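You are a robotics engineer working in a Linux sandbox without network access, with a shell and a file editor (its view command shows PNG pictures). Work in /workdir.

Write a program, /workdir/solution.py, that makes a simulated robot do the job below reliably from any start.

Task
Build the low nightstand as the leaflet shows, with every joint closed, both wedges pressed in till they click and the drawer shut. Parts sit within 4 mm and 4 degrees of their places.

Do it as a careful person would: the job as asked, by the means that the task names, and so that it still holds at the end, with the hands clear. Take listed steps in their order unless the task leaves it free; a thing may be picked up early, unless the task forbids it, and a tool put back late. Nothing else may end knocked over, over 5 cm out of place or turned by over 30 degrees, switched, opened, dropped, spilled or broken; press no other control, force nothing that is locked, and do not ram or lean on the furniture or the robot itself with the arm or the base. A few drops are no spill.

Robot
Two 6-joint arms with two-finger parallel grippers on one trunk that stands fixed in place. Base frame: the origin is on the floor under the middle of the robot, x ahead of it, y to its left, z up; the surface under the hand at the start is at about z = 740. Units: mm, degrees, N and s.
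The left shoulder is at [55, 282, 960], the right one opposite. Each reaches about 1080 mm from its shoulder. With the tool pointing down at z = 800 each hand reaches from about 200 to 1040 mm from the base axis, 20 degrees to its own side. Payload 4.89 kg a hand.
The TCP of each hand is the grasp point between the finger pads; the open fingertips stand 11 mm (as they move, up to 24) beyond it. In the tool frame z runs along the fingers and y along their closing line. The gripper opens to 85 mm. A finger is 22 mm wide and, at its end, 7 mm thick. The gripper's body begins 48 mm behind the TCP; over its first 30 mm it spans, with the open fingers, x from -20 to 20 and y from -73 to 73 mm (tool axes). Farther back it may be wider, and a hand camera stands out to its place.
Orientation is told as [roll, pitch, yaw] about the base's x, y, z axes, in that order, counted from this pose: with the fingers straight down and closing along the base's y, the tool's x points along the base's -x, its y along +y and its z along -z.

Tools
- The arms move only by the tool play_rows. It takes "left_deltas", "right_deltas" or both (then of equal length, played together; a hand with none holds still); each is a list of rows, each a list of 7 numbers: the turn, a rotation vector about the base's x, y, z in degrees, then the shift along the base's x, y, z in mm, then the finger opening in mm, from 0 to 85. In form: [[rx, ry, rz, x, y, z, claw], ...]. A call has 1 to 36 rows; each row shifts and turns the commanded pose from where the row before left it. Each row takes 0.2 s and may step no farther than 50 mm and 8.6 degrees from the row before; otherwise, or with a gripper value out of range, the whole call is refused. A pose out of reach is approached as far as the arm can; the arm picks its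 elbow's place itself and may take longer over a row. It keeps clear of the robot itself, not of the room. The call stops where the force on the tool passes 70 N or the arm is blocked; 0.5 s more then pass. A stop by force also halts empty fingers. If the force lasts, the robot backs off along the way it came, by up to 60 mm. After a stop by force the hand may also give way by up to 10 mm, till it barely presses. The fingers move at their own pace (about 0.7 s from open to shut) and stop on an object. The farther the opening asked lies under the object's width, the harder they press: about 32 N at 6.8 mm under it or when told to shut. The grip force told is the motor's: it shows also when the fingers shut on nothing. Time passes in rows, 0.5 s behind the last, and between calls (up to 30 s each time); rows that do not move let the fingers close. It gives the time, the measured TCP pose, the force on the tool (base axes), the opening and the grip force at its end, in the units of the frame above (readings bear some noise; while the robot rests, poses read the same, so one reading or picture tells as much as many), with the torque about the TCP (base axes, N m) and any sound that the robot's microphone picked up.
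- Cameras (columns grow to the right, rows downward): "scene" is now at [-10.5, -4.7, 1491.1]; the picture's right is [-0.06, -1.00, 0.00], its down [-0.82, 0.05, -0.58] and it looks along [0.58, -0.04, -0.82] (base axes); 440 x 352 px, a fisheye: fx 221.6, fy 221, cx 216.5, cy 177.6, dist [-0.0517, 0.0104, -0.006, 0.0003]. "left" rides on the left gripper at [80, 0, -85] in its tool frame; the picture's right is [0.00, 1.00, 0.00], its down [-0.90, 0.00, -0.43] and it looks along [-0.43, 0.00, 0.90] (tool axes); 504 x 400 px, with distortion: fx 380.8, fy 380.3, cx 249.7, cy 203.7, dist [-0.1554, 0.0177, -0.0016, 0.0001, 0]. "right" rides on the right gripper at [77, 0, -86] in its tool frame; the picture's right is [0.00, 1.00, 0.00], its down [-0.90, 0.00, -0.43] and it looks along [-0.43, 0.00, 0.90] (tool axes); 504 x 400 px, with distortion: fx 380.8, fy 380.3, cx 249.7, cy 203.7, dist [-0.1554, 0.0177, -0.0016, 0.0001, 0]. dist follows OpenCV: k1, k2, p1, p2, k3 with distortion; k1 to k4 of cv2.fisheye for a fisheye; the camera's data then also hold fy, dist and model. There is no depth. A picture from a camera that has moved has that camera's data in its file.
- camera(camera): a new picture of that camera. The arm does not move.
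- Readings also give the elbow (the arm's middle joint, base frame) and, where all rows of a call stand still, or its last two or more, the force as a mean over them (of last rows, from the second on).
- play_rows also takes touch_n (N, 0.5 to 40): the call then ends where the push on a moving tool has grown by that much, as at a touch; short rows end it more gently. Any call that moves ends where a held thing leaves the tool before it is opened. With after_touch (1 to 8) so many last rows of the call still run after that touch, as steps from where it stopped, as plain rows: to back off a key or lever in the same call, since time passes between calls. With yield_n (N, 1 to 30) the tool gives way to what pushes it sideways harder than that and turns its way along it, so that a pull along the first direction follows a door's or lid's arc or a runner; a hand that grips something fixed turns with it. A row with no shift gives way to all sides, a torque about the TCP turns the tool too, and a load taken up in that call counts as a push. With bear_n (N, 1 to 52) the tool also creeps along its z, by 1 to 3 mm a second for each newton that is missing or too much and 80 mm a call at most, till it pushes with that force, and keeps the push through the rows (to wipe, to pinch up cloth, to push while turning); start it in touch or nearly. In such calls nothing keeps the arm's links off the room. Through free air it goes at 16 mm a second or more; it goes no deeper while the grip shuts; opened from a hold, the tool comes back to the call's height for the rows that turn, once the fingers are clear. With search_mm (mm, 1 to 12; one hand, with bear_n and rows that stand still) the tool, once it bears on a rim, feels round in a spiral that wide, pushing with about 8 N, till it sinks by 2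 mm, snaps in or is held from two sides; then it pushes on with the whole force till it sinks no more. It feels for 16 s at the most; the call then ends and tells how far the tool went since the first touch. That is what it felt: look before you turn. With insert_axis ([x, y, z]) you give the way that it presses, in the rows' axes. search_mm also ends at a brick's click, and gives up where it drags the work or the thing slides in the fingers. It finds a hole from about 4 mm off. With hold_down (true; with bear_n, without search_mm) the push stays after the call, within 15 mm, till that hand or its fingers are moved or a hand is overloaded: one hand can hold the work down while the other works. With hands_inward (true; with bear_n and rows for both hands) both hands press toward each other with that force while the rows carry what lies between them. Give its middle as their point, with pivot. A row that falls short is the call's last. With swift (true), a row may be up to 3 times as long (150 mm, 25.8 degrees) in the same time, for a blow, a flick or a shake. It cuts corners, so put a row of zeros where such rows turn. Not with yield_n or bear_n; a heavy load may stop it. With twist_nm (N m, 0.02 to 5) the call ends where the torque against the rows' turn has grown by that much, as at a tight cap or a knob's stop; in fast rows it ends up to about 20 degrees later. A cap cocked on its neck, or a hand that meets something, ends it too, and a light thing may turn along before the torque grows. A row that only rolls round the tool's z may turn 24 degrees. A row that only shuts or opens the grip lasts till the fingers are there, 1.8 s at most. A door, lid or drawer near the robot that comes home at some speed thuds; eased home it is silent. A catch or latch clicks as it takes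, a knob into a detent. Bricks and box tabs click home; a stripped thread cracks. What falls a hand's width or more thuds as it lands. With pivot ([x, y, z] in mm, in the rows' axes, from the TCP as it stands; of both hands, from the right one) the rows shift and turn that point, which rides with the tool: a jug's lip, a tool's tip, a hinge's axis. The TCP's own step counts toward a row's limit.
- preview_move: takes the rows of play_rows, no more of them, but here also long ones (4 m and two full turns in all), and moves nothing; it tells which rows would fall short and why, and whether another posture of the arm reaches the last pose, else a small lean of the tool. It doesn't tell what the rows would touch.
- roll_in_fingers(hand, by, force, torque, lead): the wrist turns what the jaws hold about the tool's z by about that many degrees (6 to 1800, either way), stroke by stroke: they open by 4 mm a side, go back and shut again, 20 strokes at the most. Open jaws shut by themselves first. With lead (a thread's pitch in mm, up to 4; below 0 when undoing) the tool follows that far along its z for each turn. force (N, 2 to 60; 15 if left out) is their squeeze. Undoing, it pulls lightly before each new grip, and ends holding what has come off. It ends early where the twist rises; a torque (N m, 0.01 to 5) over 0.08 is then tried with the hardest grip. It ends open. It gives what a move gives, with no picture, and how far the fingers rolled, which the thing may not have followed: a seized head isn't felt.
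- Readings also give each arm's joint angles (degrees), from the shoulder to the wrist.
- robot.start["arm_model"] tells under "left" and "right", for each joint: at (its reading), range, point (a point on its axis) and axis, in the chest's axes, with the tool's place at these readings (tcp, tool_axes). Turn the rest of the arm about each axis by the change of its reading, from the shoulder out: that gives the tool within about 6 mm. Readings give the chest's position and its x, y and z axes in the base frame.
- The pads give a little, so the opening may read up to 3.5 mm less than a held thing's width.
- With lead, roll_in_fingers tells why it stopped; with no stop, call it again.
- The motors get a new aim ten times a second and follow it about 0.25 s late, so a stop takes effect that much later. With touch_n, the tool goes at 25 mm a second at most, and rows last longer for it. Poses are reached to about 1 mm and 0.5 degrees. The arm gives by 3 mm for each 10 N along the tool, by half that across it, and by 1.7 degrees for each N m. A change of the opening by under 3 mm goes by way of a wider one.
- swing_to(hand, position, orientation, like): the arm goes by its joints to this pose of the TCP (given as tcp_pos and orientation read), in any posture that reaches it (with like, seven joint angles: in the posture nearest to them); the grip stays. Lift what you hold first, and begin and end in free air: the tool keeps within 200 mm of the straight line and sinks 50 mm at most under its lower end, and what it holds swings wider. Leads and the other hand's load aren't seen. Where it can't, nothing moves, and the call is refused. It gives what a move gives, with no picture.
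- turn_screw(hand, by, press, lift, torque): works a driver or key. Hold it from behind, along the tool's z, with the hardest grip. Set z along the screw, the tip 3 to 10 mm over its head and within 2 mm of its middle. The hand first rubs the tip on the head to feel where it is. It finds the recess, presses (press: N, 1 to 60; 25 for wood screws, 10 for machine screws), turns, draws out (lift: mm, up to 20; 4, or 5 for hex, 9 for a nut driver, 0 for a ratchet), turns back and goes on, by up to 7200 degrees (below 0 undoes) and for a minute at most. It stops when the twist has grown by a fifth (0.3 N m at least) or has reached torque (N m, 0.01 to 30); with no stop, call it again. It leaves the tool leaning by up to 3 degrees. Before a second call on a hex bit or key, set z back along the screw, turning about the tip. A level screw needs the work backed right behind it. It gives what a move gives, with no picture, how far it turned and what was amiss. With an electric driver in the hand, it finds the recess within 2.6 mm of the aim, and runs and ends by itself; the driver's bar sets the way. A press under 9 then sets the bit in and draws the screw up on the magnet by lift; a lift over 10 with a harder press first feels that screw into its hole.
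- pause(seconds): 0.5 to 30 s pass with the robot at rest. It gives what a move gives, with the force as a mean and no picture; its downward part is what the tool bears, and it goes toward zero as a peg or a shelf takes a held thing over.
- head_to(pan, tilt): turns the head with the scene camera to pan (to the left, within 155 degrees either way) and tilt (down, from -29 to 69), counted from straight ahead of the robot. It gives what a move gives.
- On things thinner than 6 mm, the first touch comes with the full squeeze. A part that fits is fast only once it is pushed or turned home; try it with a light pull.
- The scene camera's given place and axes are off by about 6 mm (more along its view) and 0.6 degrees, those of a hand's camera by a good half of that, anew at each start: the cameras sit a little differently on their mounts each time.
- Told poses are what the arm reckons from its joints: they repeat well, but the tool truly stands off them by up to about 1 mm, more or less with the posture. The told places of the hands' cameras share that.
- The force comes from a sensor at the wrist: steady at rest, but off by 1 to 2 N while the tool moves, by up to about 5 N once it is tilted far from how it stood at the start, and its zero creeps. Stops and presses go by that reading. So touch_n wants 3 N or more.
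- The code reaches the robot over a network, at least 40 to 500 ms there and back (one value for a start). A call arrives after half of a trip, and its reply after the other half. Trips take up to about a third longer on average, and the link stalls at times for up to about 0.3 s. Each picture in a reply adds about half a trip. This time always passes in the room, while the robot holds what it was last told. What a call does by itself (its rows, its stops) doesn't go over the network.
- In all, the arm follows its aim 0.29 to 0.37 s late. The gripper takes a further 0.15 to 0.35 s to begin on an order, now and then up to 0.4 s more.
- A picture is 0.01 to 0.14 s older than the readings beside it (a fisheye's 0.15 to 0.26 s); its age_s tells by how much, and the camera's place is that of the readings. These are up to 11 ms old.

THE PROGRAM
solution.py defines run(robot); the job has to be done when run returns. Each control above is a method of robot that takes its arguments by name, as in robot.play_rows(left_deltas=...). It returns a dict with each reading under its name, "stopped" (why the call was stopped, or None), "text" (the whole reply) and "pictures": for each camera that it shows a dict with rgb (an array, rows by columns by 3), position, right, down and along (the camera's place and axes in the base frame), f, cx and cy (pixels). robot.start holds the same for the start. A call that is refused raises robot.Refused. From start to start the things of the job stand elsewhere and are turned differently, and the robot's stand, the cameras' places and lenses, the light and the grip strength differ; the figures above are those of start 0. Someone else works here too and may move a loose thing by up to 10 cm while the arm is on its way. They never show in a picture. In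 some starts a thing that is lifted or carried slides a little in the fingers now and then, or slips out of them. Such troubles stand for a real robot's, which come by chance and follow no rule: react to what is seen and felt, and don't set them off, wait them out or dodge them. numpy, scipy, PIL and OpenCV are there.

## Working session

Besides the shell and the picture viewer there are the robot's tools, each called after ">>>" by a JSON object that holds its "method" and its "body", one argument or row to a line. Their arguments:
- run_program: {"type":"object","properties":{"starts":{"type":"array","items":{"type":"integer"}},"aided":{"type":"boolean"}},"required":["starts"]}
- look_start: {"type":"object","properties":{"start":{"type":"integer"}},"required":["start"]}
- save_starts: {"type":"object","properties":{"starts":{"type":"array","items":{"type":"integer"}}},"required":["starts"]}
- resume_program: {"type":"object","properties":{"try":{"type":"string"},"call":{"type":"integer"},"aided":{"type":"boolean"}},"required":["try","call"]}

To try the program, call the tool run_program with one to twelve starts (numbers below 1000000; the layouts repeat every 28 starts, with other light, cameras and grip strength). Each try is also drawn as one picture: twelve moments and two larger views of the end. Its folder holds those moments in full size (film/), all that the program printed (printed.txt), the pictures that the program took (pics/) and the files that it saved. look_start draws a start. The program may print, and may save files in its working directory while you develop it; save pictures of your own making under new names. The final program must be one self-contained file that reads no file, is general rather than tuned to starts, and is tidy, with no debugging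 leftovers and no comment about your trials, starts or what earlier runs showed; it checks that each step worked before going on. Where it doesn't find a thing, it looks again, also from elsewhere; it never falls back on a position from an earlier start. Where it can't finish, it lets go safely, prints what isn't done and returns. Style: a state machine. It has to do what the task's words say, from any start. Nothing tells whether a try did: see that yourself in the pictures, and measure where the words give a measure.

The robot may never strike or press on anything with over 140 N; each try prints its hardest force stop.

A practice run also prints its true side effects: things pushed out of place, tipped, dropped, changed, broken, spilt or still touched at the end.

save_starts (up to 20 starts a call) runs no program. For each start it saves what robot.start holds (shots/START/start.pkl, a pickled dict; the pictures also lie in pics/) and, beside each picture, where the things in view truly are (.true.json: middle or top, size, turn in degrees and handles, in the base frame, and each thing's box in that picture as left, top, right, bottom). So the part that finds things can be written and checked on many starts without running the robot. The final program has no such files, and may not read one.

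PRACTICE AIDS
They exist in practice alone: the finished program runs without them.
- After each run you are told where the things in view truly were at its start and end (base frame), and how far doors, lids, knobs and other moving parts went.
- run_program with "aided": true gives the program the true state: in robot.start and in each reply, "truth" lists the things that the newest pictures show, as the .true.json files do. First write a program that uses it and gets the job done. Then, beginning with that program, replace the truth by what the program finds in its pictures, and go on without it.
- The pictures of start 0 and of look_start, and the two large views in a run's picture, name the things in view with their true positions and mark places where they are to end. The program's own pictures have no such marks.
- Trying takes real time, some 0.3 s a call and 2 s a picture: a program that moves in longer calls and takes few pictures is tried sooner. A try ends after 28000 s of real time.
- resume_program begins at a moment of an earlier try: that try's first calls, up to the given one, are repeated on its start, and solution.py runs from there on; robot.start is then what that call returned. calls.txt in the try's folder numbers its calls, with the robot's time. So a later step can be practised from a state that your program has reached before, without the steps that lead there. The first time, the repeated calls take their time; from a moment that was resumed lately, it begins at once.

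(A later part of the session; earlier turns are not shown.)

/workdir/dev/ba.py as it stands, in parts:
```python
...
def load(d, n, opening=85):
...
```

```bash
cd /workdir; cat src/b_parts.py src/c_vision.py; cat dev/ba.py dev/lib0.py
```

```text
# ---------------------------------------------------------------------------
# The parts, each in the axes of the finished nightstand: x to its back, y to its left, z up
# ---------------------------------------------------------------------------
BASE = Shape([(-125, 125, -150, 150, 0, 38)],
             [(102, 118, 123, 143, 3, 38), (102, 118, -143, -123, 3, 38)])
POST = Shape([(-15, 15, -17, 17, 0, 270), (-8, 8, -10, 10, -34, 298)],
             [(-4.4, 4.4, 10, 17, 0, 270), (-2.3, 2.3, -10, 10, 282, 298)])
BOARD = Shape([(-4, 4, -121.5, 121.5, 0, 90)])
ARM_SOLIDS = [(-216, 15, -17, 17, 0, 28), (-216, -15.2, -17, -1, -80, 0), (-211, -20, -1, 27, -10, 0),
              (-215, -20, -1, 33, -80, -73), (-215, -20, -1, 17.5, -73, -60)]
ARM_CUTS = [(-8.2, 8.2, -10.3, 10.3, 0, 28), (-140, -60, 9, 17, 0, 28)]
RIGHT_ARM = Shape(ARM_SOLIDS, ARM_CUTS)
LEFT_ARM = Shape(mirrored(ARM_SOLIDS), mirrored(ARM_CUTS))
WEDGE = Shape([(-3, 3, -9.5, 9.5, 0, 34)])
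PANEL = Shape([(-114.5, 114.5, -114.5, 114.5, 0, 14), (-37, 37, -122.5, 122.5, 0, 14)])
DRAWER = Shape([(-18, 0, -150, 150, 0, 99.5), (0, 195, -112.8, 112.8, 0, 52)], [(0, 187, -104.5, 104.5, 5, 52)])
WEDGE_BLOCK = Shape([(-20, 20, -60, 60, 0, 20)])
RACK = Shape([(-60, 60, -100, 100, 0, 27)],
             [(-60, 60, y - 4.5, y + 4.5, 6, 27) for y in (-75, -25, 25)] + [(-60, 60, 67.5, 82.5, 6, 27)])
# ---------------------------------------------------------------------------
# Seeing: the edges of known shapes are fitted to the pictures
# ---------------------------------------------------------------------------
class View:
    """A picture, the lens that took it and where that stood."""

    def __init__(self, picture, name, tool=None, opening=85.0):
        self.name, self.tool, self.opening = name, tool, opening
        axes = np.column_stack([picture["right"], picture["down"], picture["along"]])
        self.told = frame(Rotation.from_matrix(axes).as_matrix(), picture["position"])
        self.pose = self.told.copy()
        self.focal = np.array([picture["f"], picture.get("fy", picture["f"])])
        self.centre = np.array([picture["cx"], picture["cy"]])
        self.dist = np.array(picture["dist"], float)
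        self.fisheye = picture.get("model") == "fisheye"
        self.rgb = np.asarray(picture["rgb"])
        self.size = np.array(self.rgb.shape[1::-1])
        logs = np.log(cv2.GaussianBlur(self.rgb.astype(np.float32), (0, 0), 0.6) + 40)
        self.tones = np.dstack([logs.mean(2), 1.2 * (logs[..., 0] - logs[..., 2]),
                                1.2 * (logs[..., 1] - logs.mean(2))]).astype(np.float32)
        self.screens = []

    def project(self, points):
        """Pixels of points in the base frame, and which of them fall in the picture."""
        q = (points - self.pose[:3, 3]) @ self.pose[:3, :3]
        depth = np.maximum(q[..., 2], 1e-3)
        x, y = q[..., 0] / depth, q[..., 1] / depth
        r2 = x * x + y * y
        if self.fisheye:
            r = np.sqrt(r2) + 1e-9
            angle = np.arctan(r)
            scale = angle * np.polyval([*self.dist[::-1], 1], angle * angle) / r
            flat, fair = np.stack([x * scale, y * scale], -1), r2 < 6
        else:
            k1, k2, p1, p2, k3 = self.dist
            fair, r2 = r2 < 1.3, np.minimum(r2, 1.3)
            scale = 1 + r2 * (k1 + r2 * (k2 + r2 * k3))
            flat = np.stack([x * scale + 2 * p1 * x * y + p2 * (r2 + 2 * x * x),
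                             y * scale + 2 * p2 * x * y + p1 * (r2 + 2 * y * y)], -1)
        pixels = flat * self.focal + self.centre
        return pixels, fair & (q[..., 2] > 20) & (pixels > 3).all(-1) & (pixels < self.size - 4).all(-1)

    def sees(self, points, things):
        """Which points are in the picture and not behind a hand or one of the (shape, pose) things."""
        seen = self.project(points)[1]
        for shape, pose in itertools.chain(things, self.screens):
            if seen.any():
                back = inv(pose)
                seen[seen] = ~shape.hides(place(back, self.pose[:3, 3]), place(back, points[seen]))
        return seen

    def across(self, points, directions):
        """Pixels of edge points, the edges' normals in the picture, and which edges show their length."""
        pixels = self.project(points)[0]
        along = self.project(points + directions)[0] - pixels
        length = norm(along, axis=-1) + 1e-9
        head_on = length * norm(points - self.pose[:3, 3], axis=-1) / self.focal[0] < 0.3
        return pixels, np.stack([-along[..., 1], along[..., 0]], -1) / length[..., None], ~head_on

    def find_edges(self, pixels, normals, span):
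        """The offset along each normal to the likeliest edge within the span, and its strength."""
        steps = np.arange(-span - 1.5, span + 1.6, 0.5)
        sideways = np.stack([normals[:, 1], -normals[:, 0]], -1)
        grid = (pixels[:, None, None] + steps[None, :, None, None] * normals[:, None, None]
                + np.array([-2.0, -1, 0, 1, 2])[None, None, :, None] * sideways[:, None, None])
        grid = grid.reshape(len(pixels), -1, 2).astype(np.float32)
        profile = cv2.remap(self.tones, grid[..., 0], grid[..., 1], cv2.INTER_CUBIC,
                            borderMode=cv2.BORDER_REPLICATE).reshape(len(pixels), len(steps), 5, 3).mean(2)
        slope = norm(profile[:, 4:] - profile[:, :-4], axis=2) / 2
        before, here, after = slope[:, :-2], slope[:, 1:-1], slope[:, 2:]
        offsets = steps[3:-3]
        score = ((here >= before) & (here > after)) * here / (here + 0.05) * np.exp(-(offsets / span) ** 2)
        rows, best = np.arange(len(pixels)), score.argmax(1)
        before, here, after = before[rows, best], here[rows, best], after[rows, best]
        fine = 0.25 * (before - after) / np.minimum(before - 2 * here + after, -1e-9)
        return offsets[best] + np.clip(fine, -0.25, 0.25), here * (score[rows, best] > 0)


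def edge_terms(view, shape, pose, others, span):
    """Edge points of a shape that the view shows: each with the offset to the edge found there (px),
    the change of that offset for a shift of the point (px/mm) and a weight."""
    distance = max(norm(place(pose, shape.middle) - view.pose[:3, 3]), 120)
    scale = distance / view.focal[0]
    local, directions = shape.edge_points(5 * scale, 2 * scale)
    points, directions = place(pose, local), directions @ pose[:3, :3].T
    pixels, normals, lengthwise = view.across(points, directions)
    keep = view.sees(points, [(shape, pose), *others]) & lengthwise
    if not keep.any():
        return None
    points, pixels, normals = points[keep], pixels[keep], normals[keep]
    offsets, strength = view.find_edges(pixels, normals, span)
    slopes = np.stack([((view.project(points + 0.1 * axis)[0] - pixels) * normals).sum(1) * 10
                       for axis in np.eye(3)], 1)
    weights = np.clip((strength - 0.008) / 0.04, 0, 1)
    return points, offsets, slopes, weights


def trust(offsets, span):
    """Tukey weights."""
    return np.clip(1 - (offsets / max(1.2 * span, 1.5)) ** 2, 0, 1) ** 2


def nudged(pose, step, pivot):
    """The pose shifted by step[:3] and turned by step[3:] about the pivot."""
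    rotation = turn(step[3:])
    return frame(rotation @ pose[:3, :3], pivot + rotation @ (pose[:3, 3] - pivot) + step[:3])


def pose_slopes(points, slopes, pivot):
    return np.hstack([slopes, np.cross(points - pivot, slopes) * np.radians(1)])
import sys, pickle, glob, json
exec(''.join(open(f'/workdir/src/{n}.py').read() for n in ('a_geometry', 'b_parts', 'c_vision')))
def load(d, n, opening=85):
    r = pickle.load(open(f'{d}/{n}.pkl', 'rb'))
    k, p = list(r['pictures'].items())[0]
    v = View(p, k); v.tag = n
    s0 = pickle.load(open('/workdir/shots/0/start.pkl', 'rb'))
    T0 = frame(TOOL_DOWN, s0[k + '_tcp_pos']); v0 = View(s0['pictures'][k], k)
    v.tool = v.told @ inv(v0.told) @ T0
    v.screens = [(hand_shape(opening, 2), v.tool)]
    return v
def draw(v, things, sc=2, span=2):
    im = cv2.resize(np.ascontiguousarray(v.rgb[:, :, ::-1]), None, fx=sc, fy=sc, interpolation=cv2.INTER_CUBIC)
    for i, (s, T) in enumerate(things):
        t = edge_terms(v, s, T, things[:i] + things[i+1:], span)
        if t is None: continue
        px = v.project(t[0])[0]
        for p, o, w in zip(px, t[1], t[3]):
            c = (255, 0, 0) if w < .2 else (0, 255, 0) if abs(o) < .7 else (0, 0, 255)
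            cv2.circle(im, tuple(np.round(((p + .5) * sc - .5) * 16).astype(int)), 14, c, -1, cv2.LINE_AA, 4)
    return im[::-1, ::-1] if v.name != 'scene' else im
def mosaic(ims, n, path):
    ims = list(ims)
    while len(ims) % n: ims.append(np.zeros_like(ims[0]))
    cv2.imwrite(path, np.vstack([np.hstack(ims[i:i+n]) for i in range(0, len(ims), n)]))
import numpy as np, pickle, os
from scipy.spatial.transform import Rotation as Rot
R0 = np.diag([-1., 1., -1.])
def rpy(r, p, y):
    return Rot.from_euler('xyz', [r, p, y], degrees=True).as_matrix() @ R0
class Bot:
    def __init__(s, robot):
        s.r = robot; s.last = robot.start; s.n = 0
        s.claw = {h: min(85, robot.start[h + '_width']) for h in ('left', 'right')}
    def pose(s, h):
        return np.array(s.last[h + '_tcp_pos'], float), rpy(*s.last[h + '_orientation'])
    def go(s, h, p, R=None, claw=None, step=45, astep=8, **kw):
        p0, Ra = s.pose(h)
        if R is None: R = Ra
        if claw is not None: s.claw[h] = claw
        d = np.array(p, float) - p0
        rv = Rot.from_matrix(R @ Ra.T).as_rotvec(degrees=True)
        n = int(max(1, np.ceil(np.linalg.norm(d) / step), np.ceil(np.linalg.norm(rv) / astep)))
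        rows = [list(rv / n) + list(d / n) + [s.claw[h]]] * n
        while rows:
            s.last = s.r.play_rows(**{h + '_deltas': rows[:36]}, **kw)
            rows = rows[36:]
            if s.last['stopped']: print('STOP', s.last['stopped']); break
        p1, R1 = s.pose(h)
        print(h, 'goal', np.round(p, 1), 'at', p1, s.last[h + '_orientation'], s.last[h + '_joint angles'], 't', s.last['time'])
        return s.last
    def shot(s, cam, name):
        r = s.r.camera(camera=cam)
        pickle.dump(r, open(name + '.pkl', 'wb'))
        return r
def look_pose(cam_pos, target, yaw_extra=0, h='right'):
    """tool pose so that the hand camera at cam_pos looks at target, picture's right level"""
    a = np.array(target, float) - cam_pos; a /= np.linalg.norm(a)
    yaw = np.degrees(np.arctan2(a[1], a[0])); el = np.degrees(np.arcsin(-a[2]))
    R = rpy(0, -(64.5 - el), yaw)
    return np.array(cam_pos) - R @ np.array([78, 0, -85.]), R
def look_at(b, h, target, dist, el, yaw, name):
    R = rpy(0, -(64.5 - el), yaw)
    a = R @ np.array([-.431, 0, .902])
    p = np.array(target) - a * dist - R @ np.array([78, 0, -85.])
    b.go(h, p, R)
    b.shot(h, name)
```

```bash
cd /workdir; cat dev/ba0.py; cat dev/x1.py; cat shots/0/*.true.json 2>/dev/null | head -100; ls shots/0 shots/0/*
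```

```text
exec(open('/workdir/dev/ba.py').read())
views = [load('/workdir/runs/003_start0', n) for n in 'base arms rack drawer'.split()]
views += [load('/workdir/runs/004_start0', n) for n in 'p0 p1 p2 p3 p4 p5 p6 a0 a1 a2 a3 a4 a5 a6 w0 w1'.split()]
views += [load('/workdir/runs/005_start0', n) for n in 't0 t1 t2 t3 t4 d0 d1 d2 r0 b0 b1 b2 b3 w2'.split()]
def at(shape, R, c): return frame(R, np.array(c) - R @ shape.middle)
lie = turn(Y * -90) @ turn(Z * 180)
things = {'base': (BASE, at(BASE, turn(Z * 4), (954, -114, 759))),
 'p1': (POST, at(POST, lie, (920.5, -309, 755))), 'p2': (POST, at(POST, turn(Z*1) @ lie, (897, -381, 755))),
 'ra': (RIGHT_ARM, at(RIGHT_ARM, turn(Z*4) @ np.array([[0,0,1],[1,0,0],[0,1,0.]]), (951, -552, 765))),
 'la': (LEFT_ARM, at(LEFT_ARM, turn(Z*-4.5) @ np.array([[0,0,1],[-1,0,0],[0,-1,0.]]), (781, -579, 765))),
 'top': (PANEL, at(PANEL, np.array([[0,1,0],[0,0,-1],[-1,0,0.]]), (900, 247, 861))),
 'dr': (DRAWER, at(DRAWER, turn(Z*-97), (919, 404, 790))),
 'blk': (WEDGE_BLOCK, shift(752.5, -110, 740)), 'rack': (RACK, shift(909, 172, 740)),
 'w1': (WEDGE, shift(753, -80, 748)), 'w2': (WEDGE, shift(753, -140, 748))}
for i in range(3): things['b%d' % i] = (BOARD, at(BOARD, turn(Z*90), (900, 97 + 50*i, 791)))
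names = list(things)
corr = {'left': frame(turn([-.29,.18,.07]),[1.65,6.17,4.41]), 'right': frame(turn([.29,-.22,.37]),[.64,3.54,-.28])}
def solve(span, dims=False, lens=False):
    idx = {}; n = 0
    for k in ['left', 'right'] + names: idx[k] = n; n += 6
    didx = {}
    if dims:
        for k in names:
            s = things[k][0]
            if id(s) not in didx:
                didx[id(s)] = (s, n); n += sum(len(g) for g in s.lines)
    li = n; n += 8
    vi = n; n += 6 * len(views)
    H = np.zeros((n, n)); g = np.zeros(n); err = []
    for iv, v in enumerate(views):
        v.pose = v.told @ corr[v.name] @ getattr(v, 'own', np.eye(4))
        for k in names:
            s, T = things[k]
            t = edge_terms(v, s, T, [things[o] for o in names if o != k], span)
            if t is None: continue
            P, off, sl, w = t; w = w * trust(off, span)
            J = np.zeros((len(P), n))
            J[:, idx[k]:idx[k]+6] = pose_slopes(P, sl, place(T, s.middle))
            Jc = -pose_slopes(P, sl, v.pose[:3, 3]); Rc = v.pose[:3, :3]
            J[:, idx[v.name]:idx[v.name]+6] = J[:, vi+6*iv:vi+6*iv+6] = np.hstack([Jc[:, :3] @ Rc, Jc[:, 3:] @ Rc])
            if dims:
                L = place(inv(T), P); sl_l = sl @ T[:3, :3]; o = didx[id(s)][1]
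                for a in range(3):
                    for gl in s.lines[a]:
                        J[:, o] = sl_l[:, a] * (np.abs(L[:, a] - gl) < 1e-6); o += 1
            H += J.T @ (J * w[:, None]); g += J.T @ (w * off); err.append((np.sum(w * off**2), w.sum()))
    pr = np.full(n, 1e-3)
    for k in names: pr[idx[k]+2] = 1e6; pr[idx[k]+3:idx[k]+5] = 1e7 if k not in ('b0','b1','b2','top','w1','w2','dr') else 1
    for s, o in didx.values(): pr[o:o+sum(len(x) for x in s.lines)] = 1.0
    for iv, v in enumerate(views):
        own = getattr(v, 'own', np.eye(4)); w = np.array([1/.5**2]*3 + [1/.05**2]*3) * 5
        pr[vi+6*iv:vi+6*iv+6] = w; g[vi+6*iv:vi+6*iv+6] -= w * np.r_[own[:3, 3], turn_vector(own[:3, :3])]
    x = np.linalg.solve(H + np.diag(pr), g)
    for k in corr: d = x[idx[k]:idx[k]+6]; corr[k] = corr[k] @ frame(turn(d[3:]), d[:3])
    for iv, v in enumerate(views): d = x[vi+6*iv:vi+6*iv+6]; v.own = getattr(v, 'own', np.eye(4)) @ frame(turn(d[3:]), d[:3])
    for k in names:
        s, T = things[k]; things[k] = (s, nudged(T, x[idx[k]:idx[k]+6], place(T, s.middle)))
    for s, o in didx.values():
        for a in range(3):
            for j, gl in enumerate(s.lines[a].copy()):
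                d = x[o]; o += 1
                s.edges[..., a][s.edges[..., a] == gl] += d; s.boxes[:, a][s.boxes[:, a] == gl] += d; s.lines[a][j] += d
    e = np.array(err).sum(0); print(span, 'rms', np.sqrt(e[0] / e[1]).round(3), int(e[1]), {k: np.r_[c[:3, 3], turn_vector(c[:3, :3])].round(2).tolist() for k, c in corr.items()})
for sp in (5, 4, 3): solve(sp)
for sp in (4, 3, 3, 2, 2, 2, 1.5, 1.5): solve(sp, True)
np.set_printoptions(suppress=True, linewidth=200)
for k in names:
    s, T = things[k]; print(k, place(T, s.middle).round(1), Rotation.from_matrix(T[:3,:3]).as_rotvec(degrees=True).round(1))
    if k not in ('p2', 'w2', 'b1', 'b2'):
        for g in s.lines: print('    ', g.round(1))
print([ (v.tag, np.r_[v.own[:3,3], turn_vector(v.own[:3,:3])].round(2).tolist()) for v in views[::4]])
V = {v.tag: v for v in views}
mosaic([draw(V[t], list(things.values()), 1.6) for t in 'a1 a4 p3 w0'.split()], 2, '/tmp/a.png')
mosaic([draw(V[t], list(things.values()), 1.6) for t in 't1 t4 d1 d2'.split()], 2, '/tmp/b.png')
def run(robot):
    b = Bot(robot)
    def show(tag, h='right'):
        r = b.last
        print(tag, r['time'], r[h + '_tcp_pos'], r[h + '_orientation'], 'F', r[h + '_wrist_force'], r[h + '_moment'], r[h + '_width'], r['stopped'])
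    def rows(tag, rr, **kw):
        b.last = robot.play_rows(right_deltas=rr, **kw); show(tag)
    b.go('right', [850, -200, 950], rpy(0, -20, 0), claw=0)
    for i in range(3): rows('zero', [[0, 0, 0, 0, 0, 0, 0]])
    for i in range(5): rows('+y.2', [[0, 0, 0, 0, .2, 0, 0]])
    for i in range(5): rows('-y.2', [[0, 0, 0, 0, -.2, 0, 0]])
    for i in range(4): rows('+x.3', [[0, 0, 0, .3, 0, 0, 0]])
    for i in range(4): rows('-x.3', [[0, 0, 0, -.3, 0, 0, 0]])
    for i in range(3): rows('+rx.2', [[.2, 0, 0, 0, 0, 0, 0]])
    for i in range(3): rows('-rx.2', [[-.2, 0, 0, 0, 0, 0, 0]])
    for i in range(2):
        rows('down', [[0, 0, 0, 0, 0, -10, 0]] * 3)
        rows('up', [[0, 0, 0, 0, 0, 10, 0]] * 3)
    rows('down slow', [[0, 0, 0, 0, 0, -1, 0]] * 10)
    rows('down still', [[0, 0, 0, 0, 0, -1, 0]] * 10 + [[0] * 7] * 3)
    b.last = robot.pause(seconds=1); show('pause')
    print(b.last['text'])
    # push the base
    b.go('right', [790, -230, 850], rpy(0, -20, 0), claw=0)
    b.go('right', [800, -230, 775], rpy(0, -20, 0), claw=0); show('pre')
    rows('touch', [[0, 0, 0, 4, 0, 0, 0]] * 10, touch_n=4)
    print(b.last['text'])
    for i in range(3): rows('push', [[0, 0, 0, 2, 0, 0, 0]] * 5)
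    rows('push', [[0, 0, 0, 1, 0, 0, 0]] * 20, touch_n=6)
    rows('back', [[0, 0, 0, -10, 0, 0, 0]] * 2)
    b.go('right', [790, -200, 950], rpy(0, -20, 0), claw=0)
    b.go('right', [713, -110, 850], rpy(0, -20, 0), claw=0)
    b.go('right', [705, -110, 770], rpy(0, -20, 0), claw=0); show('pre')
    rows('touch', [[0, 0, 0, 2, 0, 0, 0]] * 13, touch_n=6)
    b.go('right', [700, -110, 850], rpy(0, -20, 0), claw=0)
    b.go('right', [750, -150, 1000], rpy(0, -20, 0), claw=85)
    r = b.shot('right', 'x'); print([t for t in r['truth'] if 'base' in t['name'] or 'wedge' in t['name']])
    r = robot.swing_to(hand='right', position=[750, -250, 1000], orientation=[180, -90, 0], like=[0, 20, 0, 80, 10, -90, 0])
    print(r['text'])
    print(robot.preview_move(right_deltas=[[0, 0, 0, 400, 0, 0, 85]]))
shots/0/start.pkl

shots/0:
pics
start.pkl

shots/0/pics:
000_left.json
000_left.png
000_left.true.json
000_right.json
000_right.png
000_right.true.json
000_scene.json
000_scene.png
000_scene.true.json
```

View /workdir/start0/pics/000_scene.png

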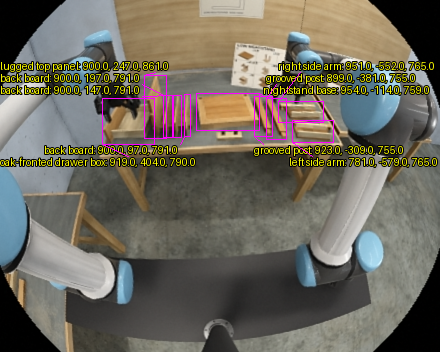

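```bash
cd /workdir; cat shots/0/pics/000_scene.true.json; ls runs/003_start0 runs/003_start0/*/ runs/006_start0; cat runs/006_start0/printed.txt | tail -40; python -c "
import pickle
s=pickle.load(open('shots/0/start.pkl','rb'))
print(s.keys()); print(s['arm_model']); print(s['text'])"
```

```text
{"time_s": 0.0, "things": [{"name": "nightstand base", "centre": [954.0, -114.0, 759.0], "size": [300.0, 250.0, 38.0], "yaw": -86.0, "tilt": 0, "foot_top_z": [740.0, 778.0], "box": [196, 93, 259, 130]}, {"name": "grooved post", "centre": [923.0, -309.0, 755.0], "size": [34.0, 30.0, 333.0], "yaw": -90.0, "tilt": 90, "foot_top_z": [740.0, 770.0], "box": [254, 96, 272, 136]}, {"name": "left side arm", "centre": [781.0, -579.0, 765.0], "size": [50.0, 232.0, 108.0], "yaw": 148.0, "tilt": 90, "foot_top_z": [740.0, 790.0], "box": [292, 120, 333, 142]}, {"name": "grooved post", "centre": [899.0, -381.0, 755.0], "size": [34.0, 30.0, 333.0], "yaw": -89.0, "tilt": 90, "foot_top_z": [740.0, 770.0], "box": [266, 98, 286, 139]}, {"name": "right side arm", "centre": [951.0, -552.0, 765.0], "size": [50.0, 232.0, 108.0], "yaw": 29.0, "tilt": 90, "foot_top_z": [740.0, 790.0], "box": [278, 101, 323, 122]}, {"name": "back board", "centre": [900.0, 97.0, 791.0], "size": [244.0, 8.0, 90.0], "yaw": 0.0, "tilt": 0, "foot_top_z": [746.0, 836.0], "box": [184, 94, 190, 136]}, {"name": "back board", "centre": [900.0, 147.0, 791.0], "size": [244.0, 8.0, 90.0], "yaw": 0.0, "tilt": 0, "foot_top_z": [746.0, 836.0], "box": [173, 95, 181, 137]}, {"name": "back board", "centre": [900.0, 197.0, 791.0], "size": [244.0, 8.0, 90.0], "yaw": 0.0, "tilt": 0, "foot_top_z": [746.0, 836.0], "box": [163, 95, 172, 137]}, {"name": "lugged top panel", "centre": [900.0, 247.0, 861.0], "size": [247.0, 230.0, 14.0], "yaw": 0.0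, "tilt": 90, "foot_top_z": [746.0, 976.0], "box": [144, 75, 166, 138]}, {"name": "oak-fronted drawer box", "centre": [919.0, 404.0, 790.0], "size": [300.0, 213.0, 100.0], "yaw": 173.0, "tilt": 0, "foot_top_z": [740.0, 839.0], "box": [102, 98, 154, 144]}, {"name": "walnut wedge", "centre": [753.0, -80.0, 765.0], "size": [19.0, 6.0, 34.0], "yaw": -90.0, "tilt": 0, "foot_top_z": [748.0, 782.0]}, {"name": "walnut wedge", "centre": [753.0, -140.0, 765.0], "size": [19.0, 6.0, 34.0], "yaw": -90.0, "tilt": 0, "foot_top_z": [748.0, 782.0]}]}runs/003_start0:
arms.pkl
base.pkl
calls.txt
drawer.pkl
film
film.png
leaf1.pkl
leaf2.pkl
pics
printed.txt
rack.pkl
solution.py

runs/003_start0/film/:
00_0s.png
01_0s.png
02_5s.png
03_5s.png
04_5s.png
05_5s.png
06_10s.png
07_10s.png
08_10s.png
09_10s.png
10_15s.png
11_15s.png

runs/003_start0/pics/:
000_left.json
000_left.png
000_right.json
000_right.png
000_scene.json
000_scene.png
003_right.json
003_right.png
006_right.json
006_right.png
008_right.json
008_right.png
011_right.json
011_right.png
013_left.json
013_left.png
015_left.json
015_left.png

runs/006_start0:
calls.txt
film
film.png
pics
printed.txt
solution.py
x.pkl
left_elbow: [44.9, 414.1, 1385.2]
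right_tcp_pos: [818.7, -230.5, 774.1]
right_orientation: [-0.1, -20.1, 0.0]
right_wrist_force: [0.1, 1.4, 1.3]
right_moment: [-0.14, 0.06, -0.07]
right_width: 0.0
right_grip_force: 25.3
right_joint angles: [4.7, 48.2, 0.0, 86.6, 154.8, 91.7, 4.4]
right_elbow: [375.2, -387.1, 1243.1]
right joints allow a turn about the tool's z of: [170.0, -180.0]
chest position: [-0.1, 0.1, 960.0]
chest axes: [[1.0, 0.0, -0.0001], [0.0, 1.0, 0.0], [0.0001, 0.0, 1.0]]
head pan, tilt: [-3.6, 54.8]
stopped in row 7 (right hand): the force on the tool changed by as much as was asked; the commanded pose now lies on the row's line, as far along as the tool got
push 49.4 [827.4, -230.3, 774.3] [-0.1, -19.9, 0.0] F [-4.3, 1.0, 0.8] [-0.1, 0.01, -0.05] 0.0 None
push 51.2 [836.8, -230.3, 775.2] [-0.1, -19.9, 0.0] F [-7.3, 1.1, 3.4] [-0.14, -0.05, -0.04] 0.0 None
push 53.1 [847.1, -230.6, 774.2] [-0.1, -19.9, 0.0] F [-4.9, 0.4, 1.3] [-0.08, 0.08, -0.03] 0.0 None
push 54.6 [849.1, -230.3, 774.8] [-0.1, -19.9, 0.0] F [-0.1, 0.9, 1.2] [-0.09, 0.04, -0.05] 0.0 stopped in row 4 (right hand): the force on the tool changed by as much as was asked; the commanded pose now lies on the row's line, as far along as the tool got
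back 55.8 [828.3, -230.5, 774.8] [-0.1, -19.9, 0.0] F [-0.2, 0.4, 0.6] [-0.02, 0.01, -0.02] 0.0 None
right goal [ 790 -200  950] at [ 789.9 -200.   948.8] [-0.1, -19.9, 0.0] [7.5, 32.3, 0.0, 84.5, 136.5, 92.6, 7.0] t 57.7
right goal [ 713 -110  850] at [ 713.3 -109.5  850.6] [0.1, -20.0, 0.0] [16.6, 35.7, 0.0, 95.9, 150.8, 95.6, 15.7] t 59.3
right goal [ 705 -110  770] at [ 705.4 -110.1  769.7] [0.3, -20.0, -0.1] [16.7, 42.9, 0.0, 98.6, 160.8, 95.4, 15.9] t 60.5
pre 60.5 [705.4, -110.1, 769.7] [0.3, -20.0, -0.1] F [0.1, 0.2, 0.9] [0.01, 0.06, -0.02] 0.0 None
touch 62.7 [714.8, -110.4, 769.7] [0.3, -19.9, -0.1] F [-1.6, 0.2, 1.4] [0.02, -0.04, 0.0] 0.0 stopped in row 8 (right hand): the force on the tool changed by as much as was asked; the commanded pose now lies on the row's line, as far along as the tool got
right goal [ 700 -110  850] at [ 699.9 -109.7  849.9] [-0.2, -20.2, 0.0] [17.1, 34.5, 0.0, 98.2, 152.1, 95.9, 16.1] t 63.9
right goal [ 750 -150 1000] at [ 750.  -150.5 1000.1] [-0.1, -19.8, 0.1] [12.3, 27.0, 0.0, 84.6, 131.0, 94.2, 11.5] t 65.5
[{'name': 'nightstand base', 'centre': [975.0, -108.0, 759.0], 'size': [300.0, 250.0, 38.0], 'yaw': -81.0, 'tilt': 0, 'foot_top_z': [740.0, 778.0]}, {'name': 'walnut wedge', 'centre': [753.0, -80.0, 765.0], 'size': [19.0, 6.0, 34.0], 'yaw': -90.0, 'tilt': 0, 'foot_top_z': [748.0, 782.0]}, {'name': 'walnut wedge', 'centre': [753.0, -140.0, 765.0], 'size': [19.0, 6.0, 34.0], 'yaw': -90.0, 'tilt': 0, 'foot_top_z': [748.0, 782.0]}]
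Traceback (most recent call last):
  File "solution.py", line 80, in run
    r = robot.swing_to(hand='right', position=[750, -250, 1000], orientation=[180, -90, 0], like=[0, 20, 0, 80, 10, -90, 0])
Refused: it found no way there; nothing moved
dict_keys(['stopped', 'text', 'time', 'left_tcp_pos', 'left_orientation', 'left_wrist_force', 'left_moment', 'left_width', 'left_grip_force', 'left_joint angles', 'left_elbow', 'right_tcp_pos', 'right_orientation', 'right_wrist_force', 'right_moment', 'right_width', 'right_grip_force', 'right_joint angles', 'right_elbow', 'chest position', 'chest axes', 'head pan, tilt', 'pictures', 'arm_model'])
{'left': {'at': [1.9, -2.06, 0.0, 99.61, 97.54, 89.96, 1.93], 'range': [[-170.0, 170.0], [-95.0, 112.0], [0.0, 0.0], [2.0, 164.0], [-66.0, 273.0], [-170.0, 170.0], [-175.0, 175.0]], 'point': [[60.0, 420.0, 0.0], [55.4, 282.1, 0.0], [55.4, 282.1, 0.0], [44.5, 413.5, 424.7], [432.9, 400.7, 373.2], [428.7, 273.7, 373.2], [528.6, 270.4, 273.1]], 'axis': [[0.0, 0.0, -1.0], [0.0331, 0.9995, 0.0], [0.0, 0.0, 0.0], [0.0331, 0.9995, 0.0], [-0.0331, -0.9995, 0.0], [0.9995, -0.0331, -0.0003], [0.0003, 0.0007, 1.0]], 'slides': [False, False, False, False, False, False, False], 'tcp': [528.6, 270.3, 131.1], 'tool_axes': [[-1.0, -0.0006, 0.0003], [-0.0006, 1.0, -0.0007], [-0.0003, -0.0007, -1.0]]}, 'right': {'at': [-3.61, 20.17, 0.0, 85.9, 106.12, 90.03, -3.65], 'range': [[-170.0, 170.0], [-95.0, 112.0], [0.0, 0.0], [2.0, 164.0], [-66.0, 273.0], [-170.0, 170.0], [-175.0, 175.0]], 'point': [[60.0, -420.0, 0.0], [68.7, -282.3, 0.0], [68.7, -282.3, 0.0], [206.7, -422.2, 398.9], [582.6, -445.9, 290.5], [590.6, -319.2, 290.5], [690.5, -325.5, 190.5]], 'axis': [[0.0, 0.0, 1.0], [0.0629, 0.998, 0.0], [0.0, 0.0, 0.0], [0.0629, 0.998, 0.0], [-0.0629, -0.998, 0.0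], [-0.998, 0.0629, -0.0008], [0.0008, -0.0007, -1.0]], 'slides': [False, False, False, False, False, False, False], 'tcp': [690.6, -325.6, 48.5], 'tool_axes': [[-1.0, -0.0007, -0.0008], [-0.0007, 1.0, -0.0007], [0.0008, -0.0007, -1.0]]}}
time: 0.0
left_tcp_pos: [528.9, 270.3, 1091.3]
left_orientation: [0.0, 0.0, 0.0]
left_wrist_force: [0.0, 0.0, 0.0]
left_moment: [0.0, 0.0, 0.0]
left_width: 85.1
left_grip_force: 0.1
left_joint angles: [1.9, -2.1, 0.0, 99.6, 97.5, 90.0, 1.9]
left_elbow: [45.0, 413.9, 1385.1]
right_tcp_pos: [690.7, -325.6, 1008.6]
right_orientation: [0.0, 0.0, 0.0]
right_wrist_force: [0.0, 0.0, 0.0]
right_moment: [0.0, 0.0, 0.0]
right_width: 85.1
right_grip_force: 0.0
right_joint angles: [-3.6, 20.2, 0.0, 85.9, 106.1, 90.0, -3.6]
right_elbow: [207.1, -422.1, 1358.9]
chest position: [-0.2, 0.1, 960.0]
chest axes: [[1.0, 0.0, 0.0], [0.0, 1.0, 0.0], [0.0, 0.0, 1.0]]
head pan, tilt: [-3.6, 54.8]
```

```bash
cd /workdir; cat dev/pk.py; python dev/pk.py /tmp/a.png 2 runs/003_start0 leaf1 leaf2; python dev/pk.py /tmp/b.png 1.6 runs/003_start0 base arms rack drawer
```

```text
import sys, cv2, pickle, numpy as np
out, sc, d = sys.argv[1], float(sys.argv[2]), sys.argv[3]
ims = []
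for f in sys.argv[4:]:
    r = pickle.load(open(f'{d}/{f}.pkl', 'rb'))
    k, p = list(r['pictures'].items())[0]
    im = p['rgb'][:, :, ::-1]
    if k != 'scene': im = im[::-1, ::-1]
    im = cv2.resize(np.ascontiguousarray(im), (int(504*sc), int(400*sc)), interpolation=cv2.INTER_CUBIC)
    cv2.putText(im, f, (5, 20), 0, .7, (0, 255, 255), 2)
    ims.append(im)
n = 2 if len(ims) > 1 else 1
if len(ims) > 4: n = 3
while len(ims) % n: ims.append(np.zeros_like(ims[0]))
cv2.imwrite(out, np.vstack([np.hstack(ims[i:i+n]) for i in range(0, len(ims), n)]))
```

View /tmp/a.png

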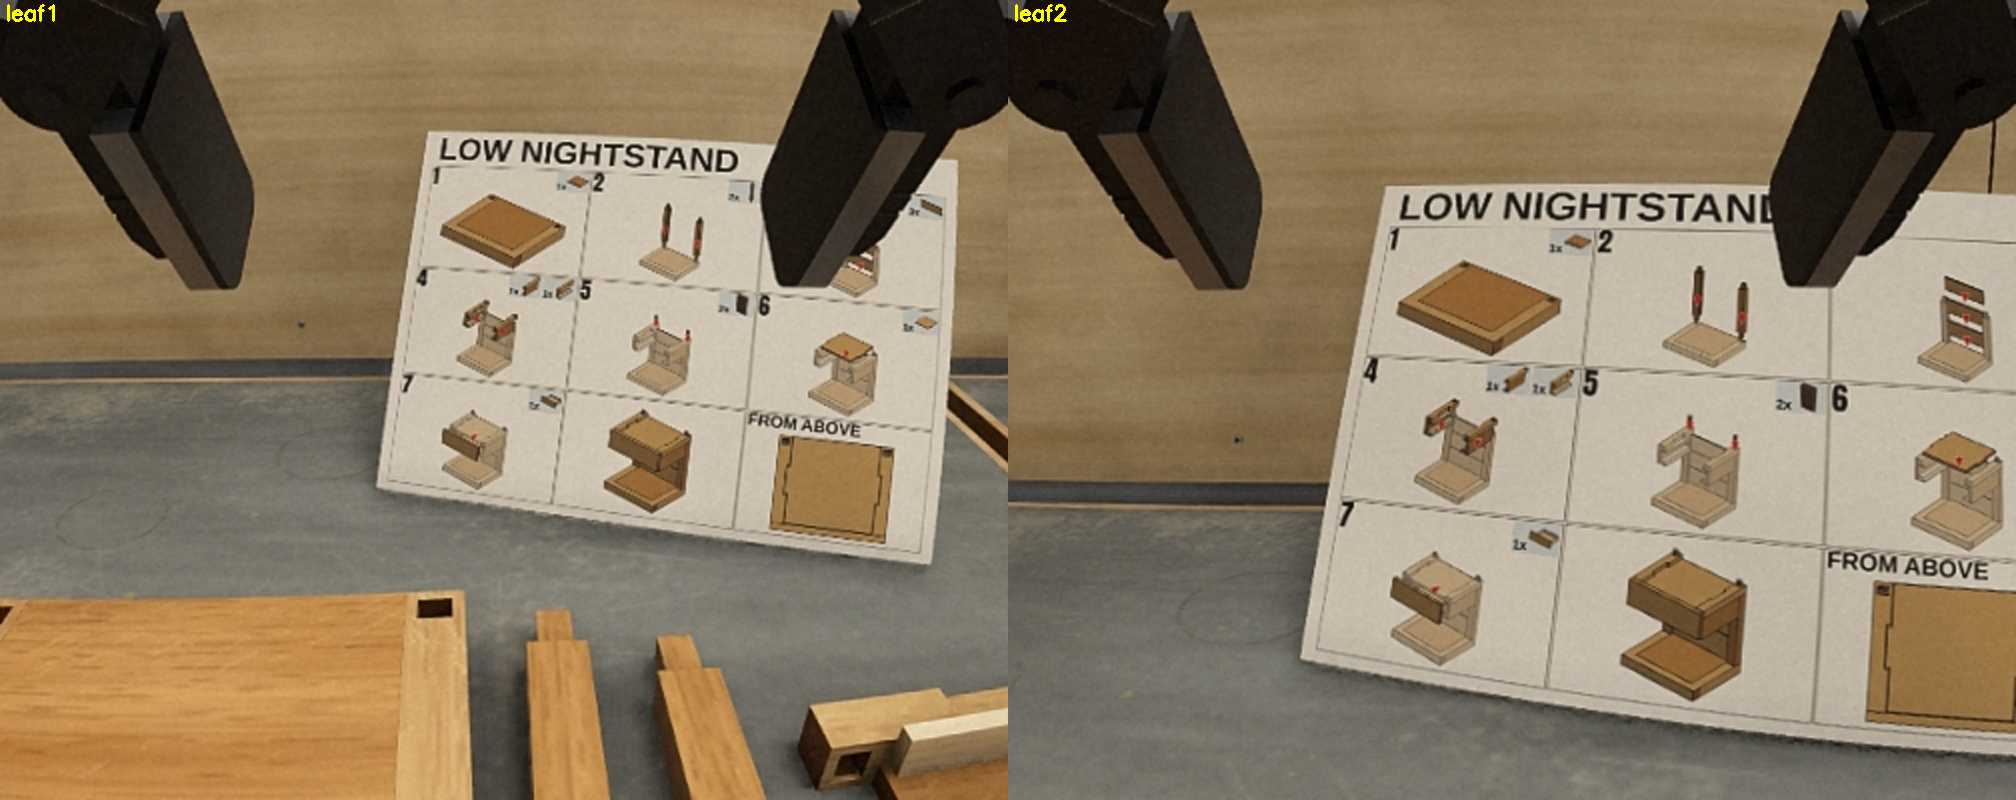

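View /tmp/b.png

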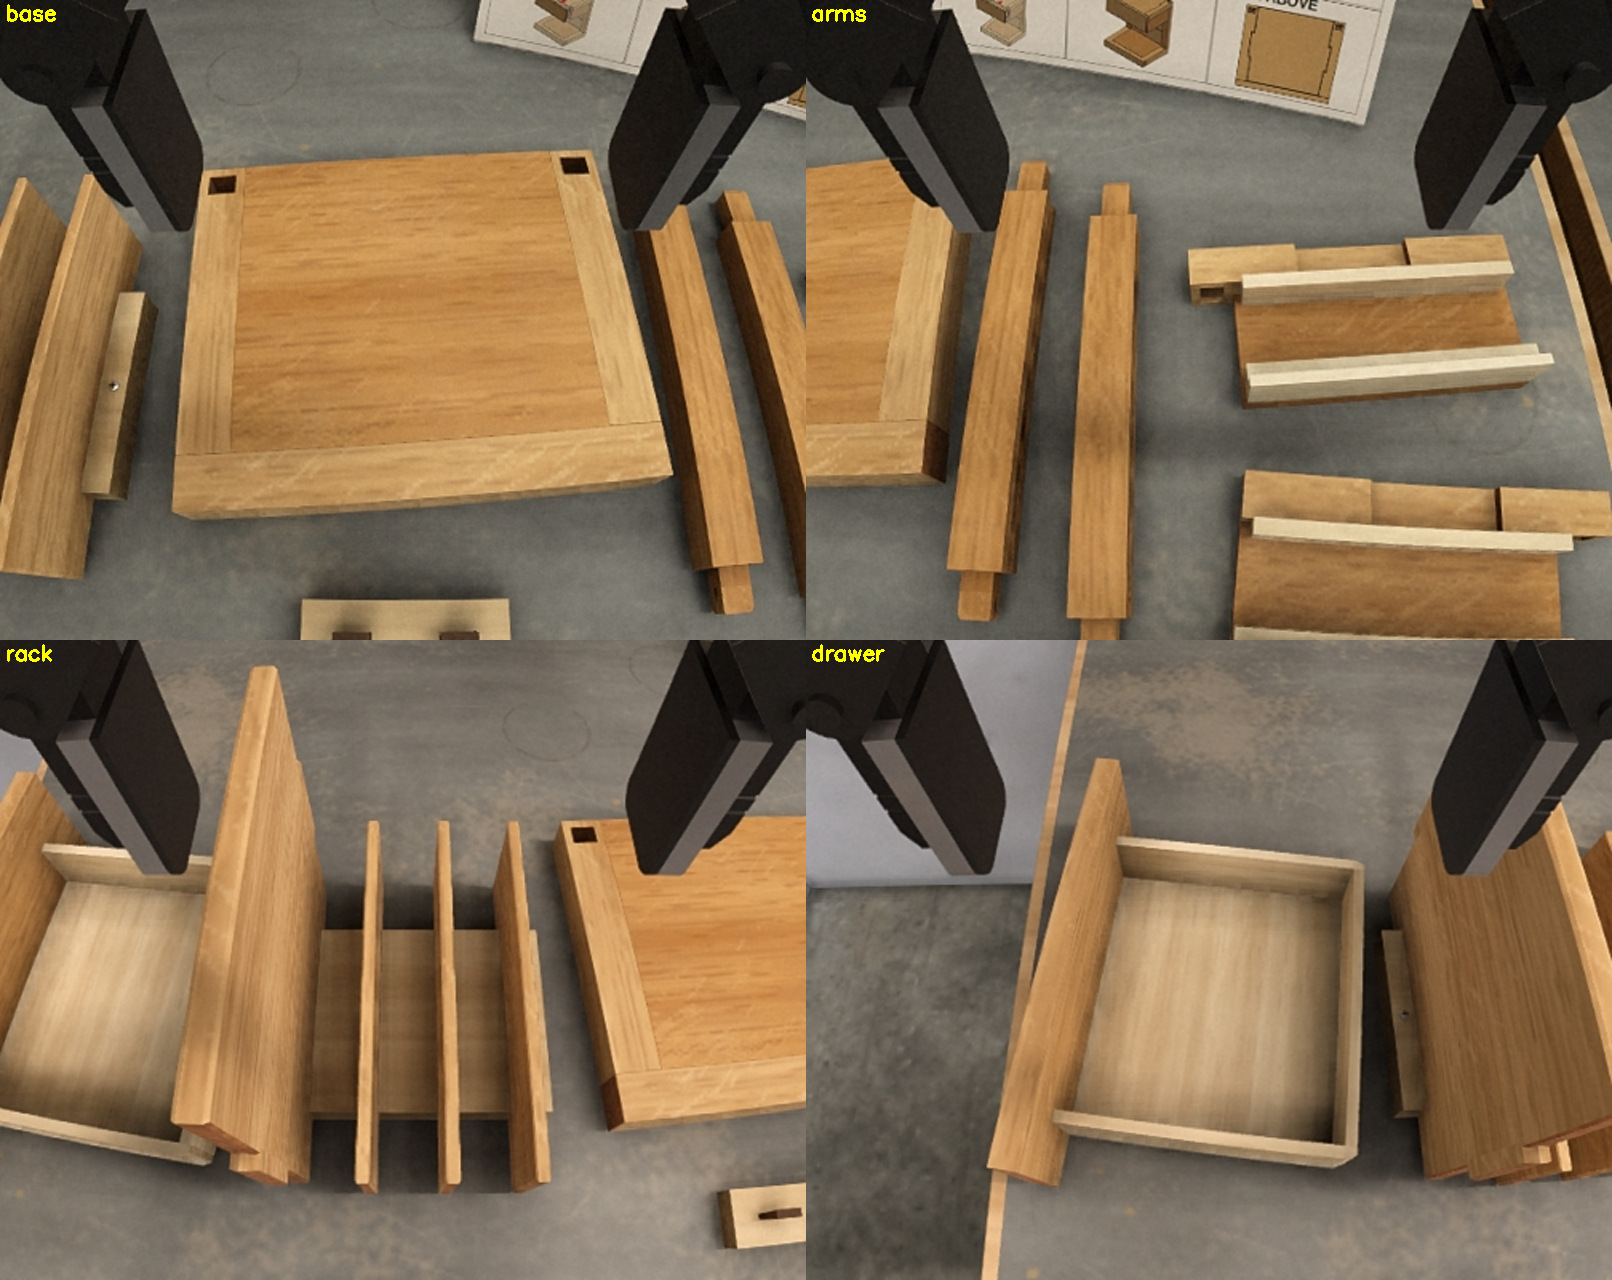

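```bash
cd /workdir; python - <<'E'
import json,glob,pickle,numpy as np
for s in range(20):
    t=json.load(open(f'shots/{s}/pics/000_scene.true.json'))['things']
    st=pickle.load(open(f'shots/{s}/start.pkl','rb'))
    d={}
    for x in t: d.setdefault(x['name'],[]).append(x)
    f=lambda n:[(int(x['centre'][0]),int(x['centre'][1]),int(x['yaw'])) for x in d.get(n,[])]
    print(s,'base',f('nightstand base'),'posts',f('grooved post'),'L',f('left side arm'),'R',f('right side arm'),'dr',f('oak-fronted drawer box'),'w',f('walnut wedge')[:1],f('lugged top panel'),d['nightstand base'][0]['foot_top_z'][0], np.round(st['left_tcp_pos']),np.round(st['right_tcp_pos']),st['head pan, tilt'])
E
python - <<'E'
import pickle,glob
r=pickle.load(open('/workdir/runs/003_start0/base.pkl','rb'))
print(r.keys()); p=r['pictures']['right']; print({k:v for k,v in p.items() if k!='rgb'})
E
cat runs/006_start0/calls.txt | head -8 | cut -c1-300
```

```text
0 base [(954, -114, -86)] posts [(923, -309, -90), (899, -381, -89)] L [(781, -579, 148)] R [(951, -552, 29)] dr [(919, 404, 173)] w [(753, -80, -90)] [(900, 247, 0)] 740.0 [ 529.  270. 1091.] [ 691. -326. 1009.] [-3.6, 54.8]
1 base [(962, -100, -89)] posts [(910, -301, -92), (917, -397, -90)] L [(780, -553, 154)] R [(944, -587, 34)] dr [(897, 423, -176)] w [(753, -80, -90)] [(900, 247, 0)] 740.0 [ 634.  276. 1006.] [ 620. -220. 1093.] [3.2, 41.1]
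2 base [(926, -108, -80)] posts [(905, -315, -89), (907, -379, -90)] L [(789, -572, 156)] R [(1094, -554, 19)] dr [(918, 409, 175)] w [(753, -80, -90)] [(900, 247, 0)] 740.0 [ 559.  262. 1042.] [ 622. -314. 1030.] [7.7, 47.4]
3 base [(950, -111, -85)] posts [(907, -327, -89), (943, -390, -91)] L [(788, -560, 163)] R [(943, -592, 27)] dr [(898, 414, 174)] w [(753, -80, -90)] [(900, 247, 0)] 740.0 [ 704.  325. 1019.] [ 584. -267. 1033.] [4.6, 50.9]
4 base [(937, -112, -86)] posts [(895, -312, -91), (897, -376, -89)] L [(802, -547, 164)] R [(1025, -554, 45)] dr [(961, 408, -179)] w [(753, -80, -90)] [(900, 247, 0)] 740.0 [ 601.  272. 1023.] [ 596. -197. 1073.] [7.2, 23.0]
5 base [(926, -108, -94)] posts [(880, -311, -89), (892, -385, -94)] L [(793, -556, 165)] R [(1036, -569, 19)] dr [(905, 421, -177)] w [(753, -80, -90)] [(900, 247, 0)] 740.0 [564. 246. 995.] [ 633. -328. 1014.] [11.8, 22.3]
6 base [(927, -95, -92)] posts [(892, -319, -90), (912, -385, -94)] L [(807, -555, 163)] R [(1072, -564, 10)] dr [(884, 418, 180)] w [(753, -80, -90)] [(900, 247, 0)] 740.0 [ 526.  195. 1026.] [ 628. -206. 1001.] [1.4, 40.4]
7 base [(934, -100, -92)] posts [(921, -322, -90), (889, -374, -89)] L [(796, -579, 146)] R [(996, -548, 17)] dr [(940, 408, 174)] w [(753, -80, -90)] [(900, 247, 0)] 740.0 [ 604.  301. 1095.] [ 496. -262. 1097.] [-2.6, 42.0]
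8 base [(922, -120, -85)] posts [(928, -318, -92), (905, -385, -92)] L [(817, -575, 151)] R [(973, -557, 29)] dr [(984, 406, -178)] w [(753, -80, -90)] [(900, 247, 0)] 740.0 [ 521.  205. 1066.] [ 557. -238. 1018.] [-2.9, 40.3]
9 base [(918, -111, -91)] posts [(887, -304, -90), (898, -381, -90)] L [(817, -564, 161)] R [(1022, -562, 15)] dr [(945, 399, 172)] w [(753, -80, -90)] [(900, 247, 0)] 740.0 [ 554.  254. 1088.] [ 570. -190. 1017.] [-2.0, 42.1]
10 base [(920, -104, -95)] posts [(924, -317, -94), (913, -387, -93)] L [(808, -565, 164)] R [(1032, -559, 7)] dr [(903, 402, -173)] w [(753, -80, -90)] [(900, 247, 0)] 740.0 [ 529.  185. 1039.] [ 624. -301. 1015.] [-7.3, 55.2]
11 base [(917, -119, -87)] posts [(905, -315, -89), (943, -392, -91)] L [(778, -582, 152)] R [(1008, -554, -2)] dr [(892, 427, -176)] w [(753, -80, -90)] [(900, 247, 0)] 740.0 [ 662.  275. 1018.] [ 627. -295. 1072.] [-0.9, 41.4]
12 base [(936, -113, -83)] posts [(930, -322, -92), (876, -385, -91)] L [(808, -560, 143)] R [(990, -586, 37)] dr [(896, 411, -173)] w [(753, -80, -90)] [(900, 247, 0)] 740.0 [ 536.  165. 1059.] [ 522. -205. 1077.] [7.6, 44.9]
13 base [(966, -109, -93)] posts [(920, -309, -91), (902, -371, -91)] L [(777, -550, 158)] R [(924, -604, 28)] dr [(870, 411, -176)] w [(753, -80, -90)] [(900, 247, 0)] 740.0 [ 586.  222. 1016.] [ 642. -203. 1035.] [0.6, 41.4]
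14 base [(926, -119, -91)] posts [(894, -310, -92), (914, -367, -90)] L [(796, -568, 164)] R [(991, -560, 49)] dr [(873, 431, 179)] w [(753, -80, -90)] [(900, 247, 0)] 740.0 [ 528.  192. 1058.] [ 685. -336. 1035.] [-1.1, 42.2]
15 base [(925, -126, -89)] posts [(892, -321, -89), (909, -387, -91)] L [(789, -565, 150)] R [(972, -590, 32)] dr [(895, 407, 175)] w [(753, -80, -90)] [(900, 247, 0)] 740.0 [ 678.  263. 1037.] [ 569. -281. 1031.] [17.3, 31.7]
16 base [(915, -116, -94)] posts [(895, -321, -87), (891, -395, -88)] L [(786, -595, 146)] R [(1011, -559, 38)] dr [(945, 397, 176)] w [(753, -80, -90)] [(900, 247, 0)] 740.0 [ 685.  309. 1039.] [ 552. -257. 1096.] [18.0, 45.7]
17 base [(934, -126, -91)] posts [(952, -324, -89), (908, -384, -89)] L [(801, -551, 140)] R [(1077, -574, 50)] dr [(899, 423, 180)] w [(753, -80, -90)] [(900, 247, 0)] 740.0 [ 595.  251. 1082.] [ 682. -347. 1019.] [10.7, 50.1]
18 base [(923, -103, -93)] posts [(946, -303, -92), (956, -390, -93)] L [(800, -565, 152)] R [(1033, -560, 48)] dr [(925, 415, 177)] w [(753, -80, -90)] [(900, 247, 0)] 740.0 [ 533.  174. 1056.] [ 580. -186.  996.] [0.4, 57.0]
19 base [(927, -112, -93)] posts [(928, -308, -92), (882, -375, -87)] L [(795, -584, 145)] R [(994, -559, 44)] dr [(893, 432, -180)] w [(753, -80, -90)] [(900, 247, 0)] 740.0 [ 595.  264. 1068.] [ 623. -332.  994.] [18.8, 50.0]
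dict_keys(['stopped', 'text', 'taken', 'truth', 'pictures'])
{'position': array([ 771.8, -110.2, 1135.7]), 'right': array([-0.0036,  1.    , -0.0026]), 'down': array([0.8994, 0.0044, 0.437 ]), 'along': array([ 4.370e-01, -8.000e-04, -8.994e-01]), 'f': 380.8, 'cx': 249.7, 'cy': 203.7, 'fy': 380.3, 'dist': array([-1.554e-01,  1.770e-02, -1.600e-03,  1.000e-04,  0.000e+00]), 'model': 'radial', 'age_s': 0.048}
1 1.8 s play_rows
2 2.8 s play_rows
3 3.8 s play_rows
4 4.9 s play_rows
5 5.9 s play_rows
6 6.9 s play_rows
7 7.9 s play_rows
8 8.9 s play_rows
```

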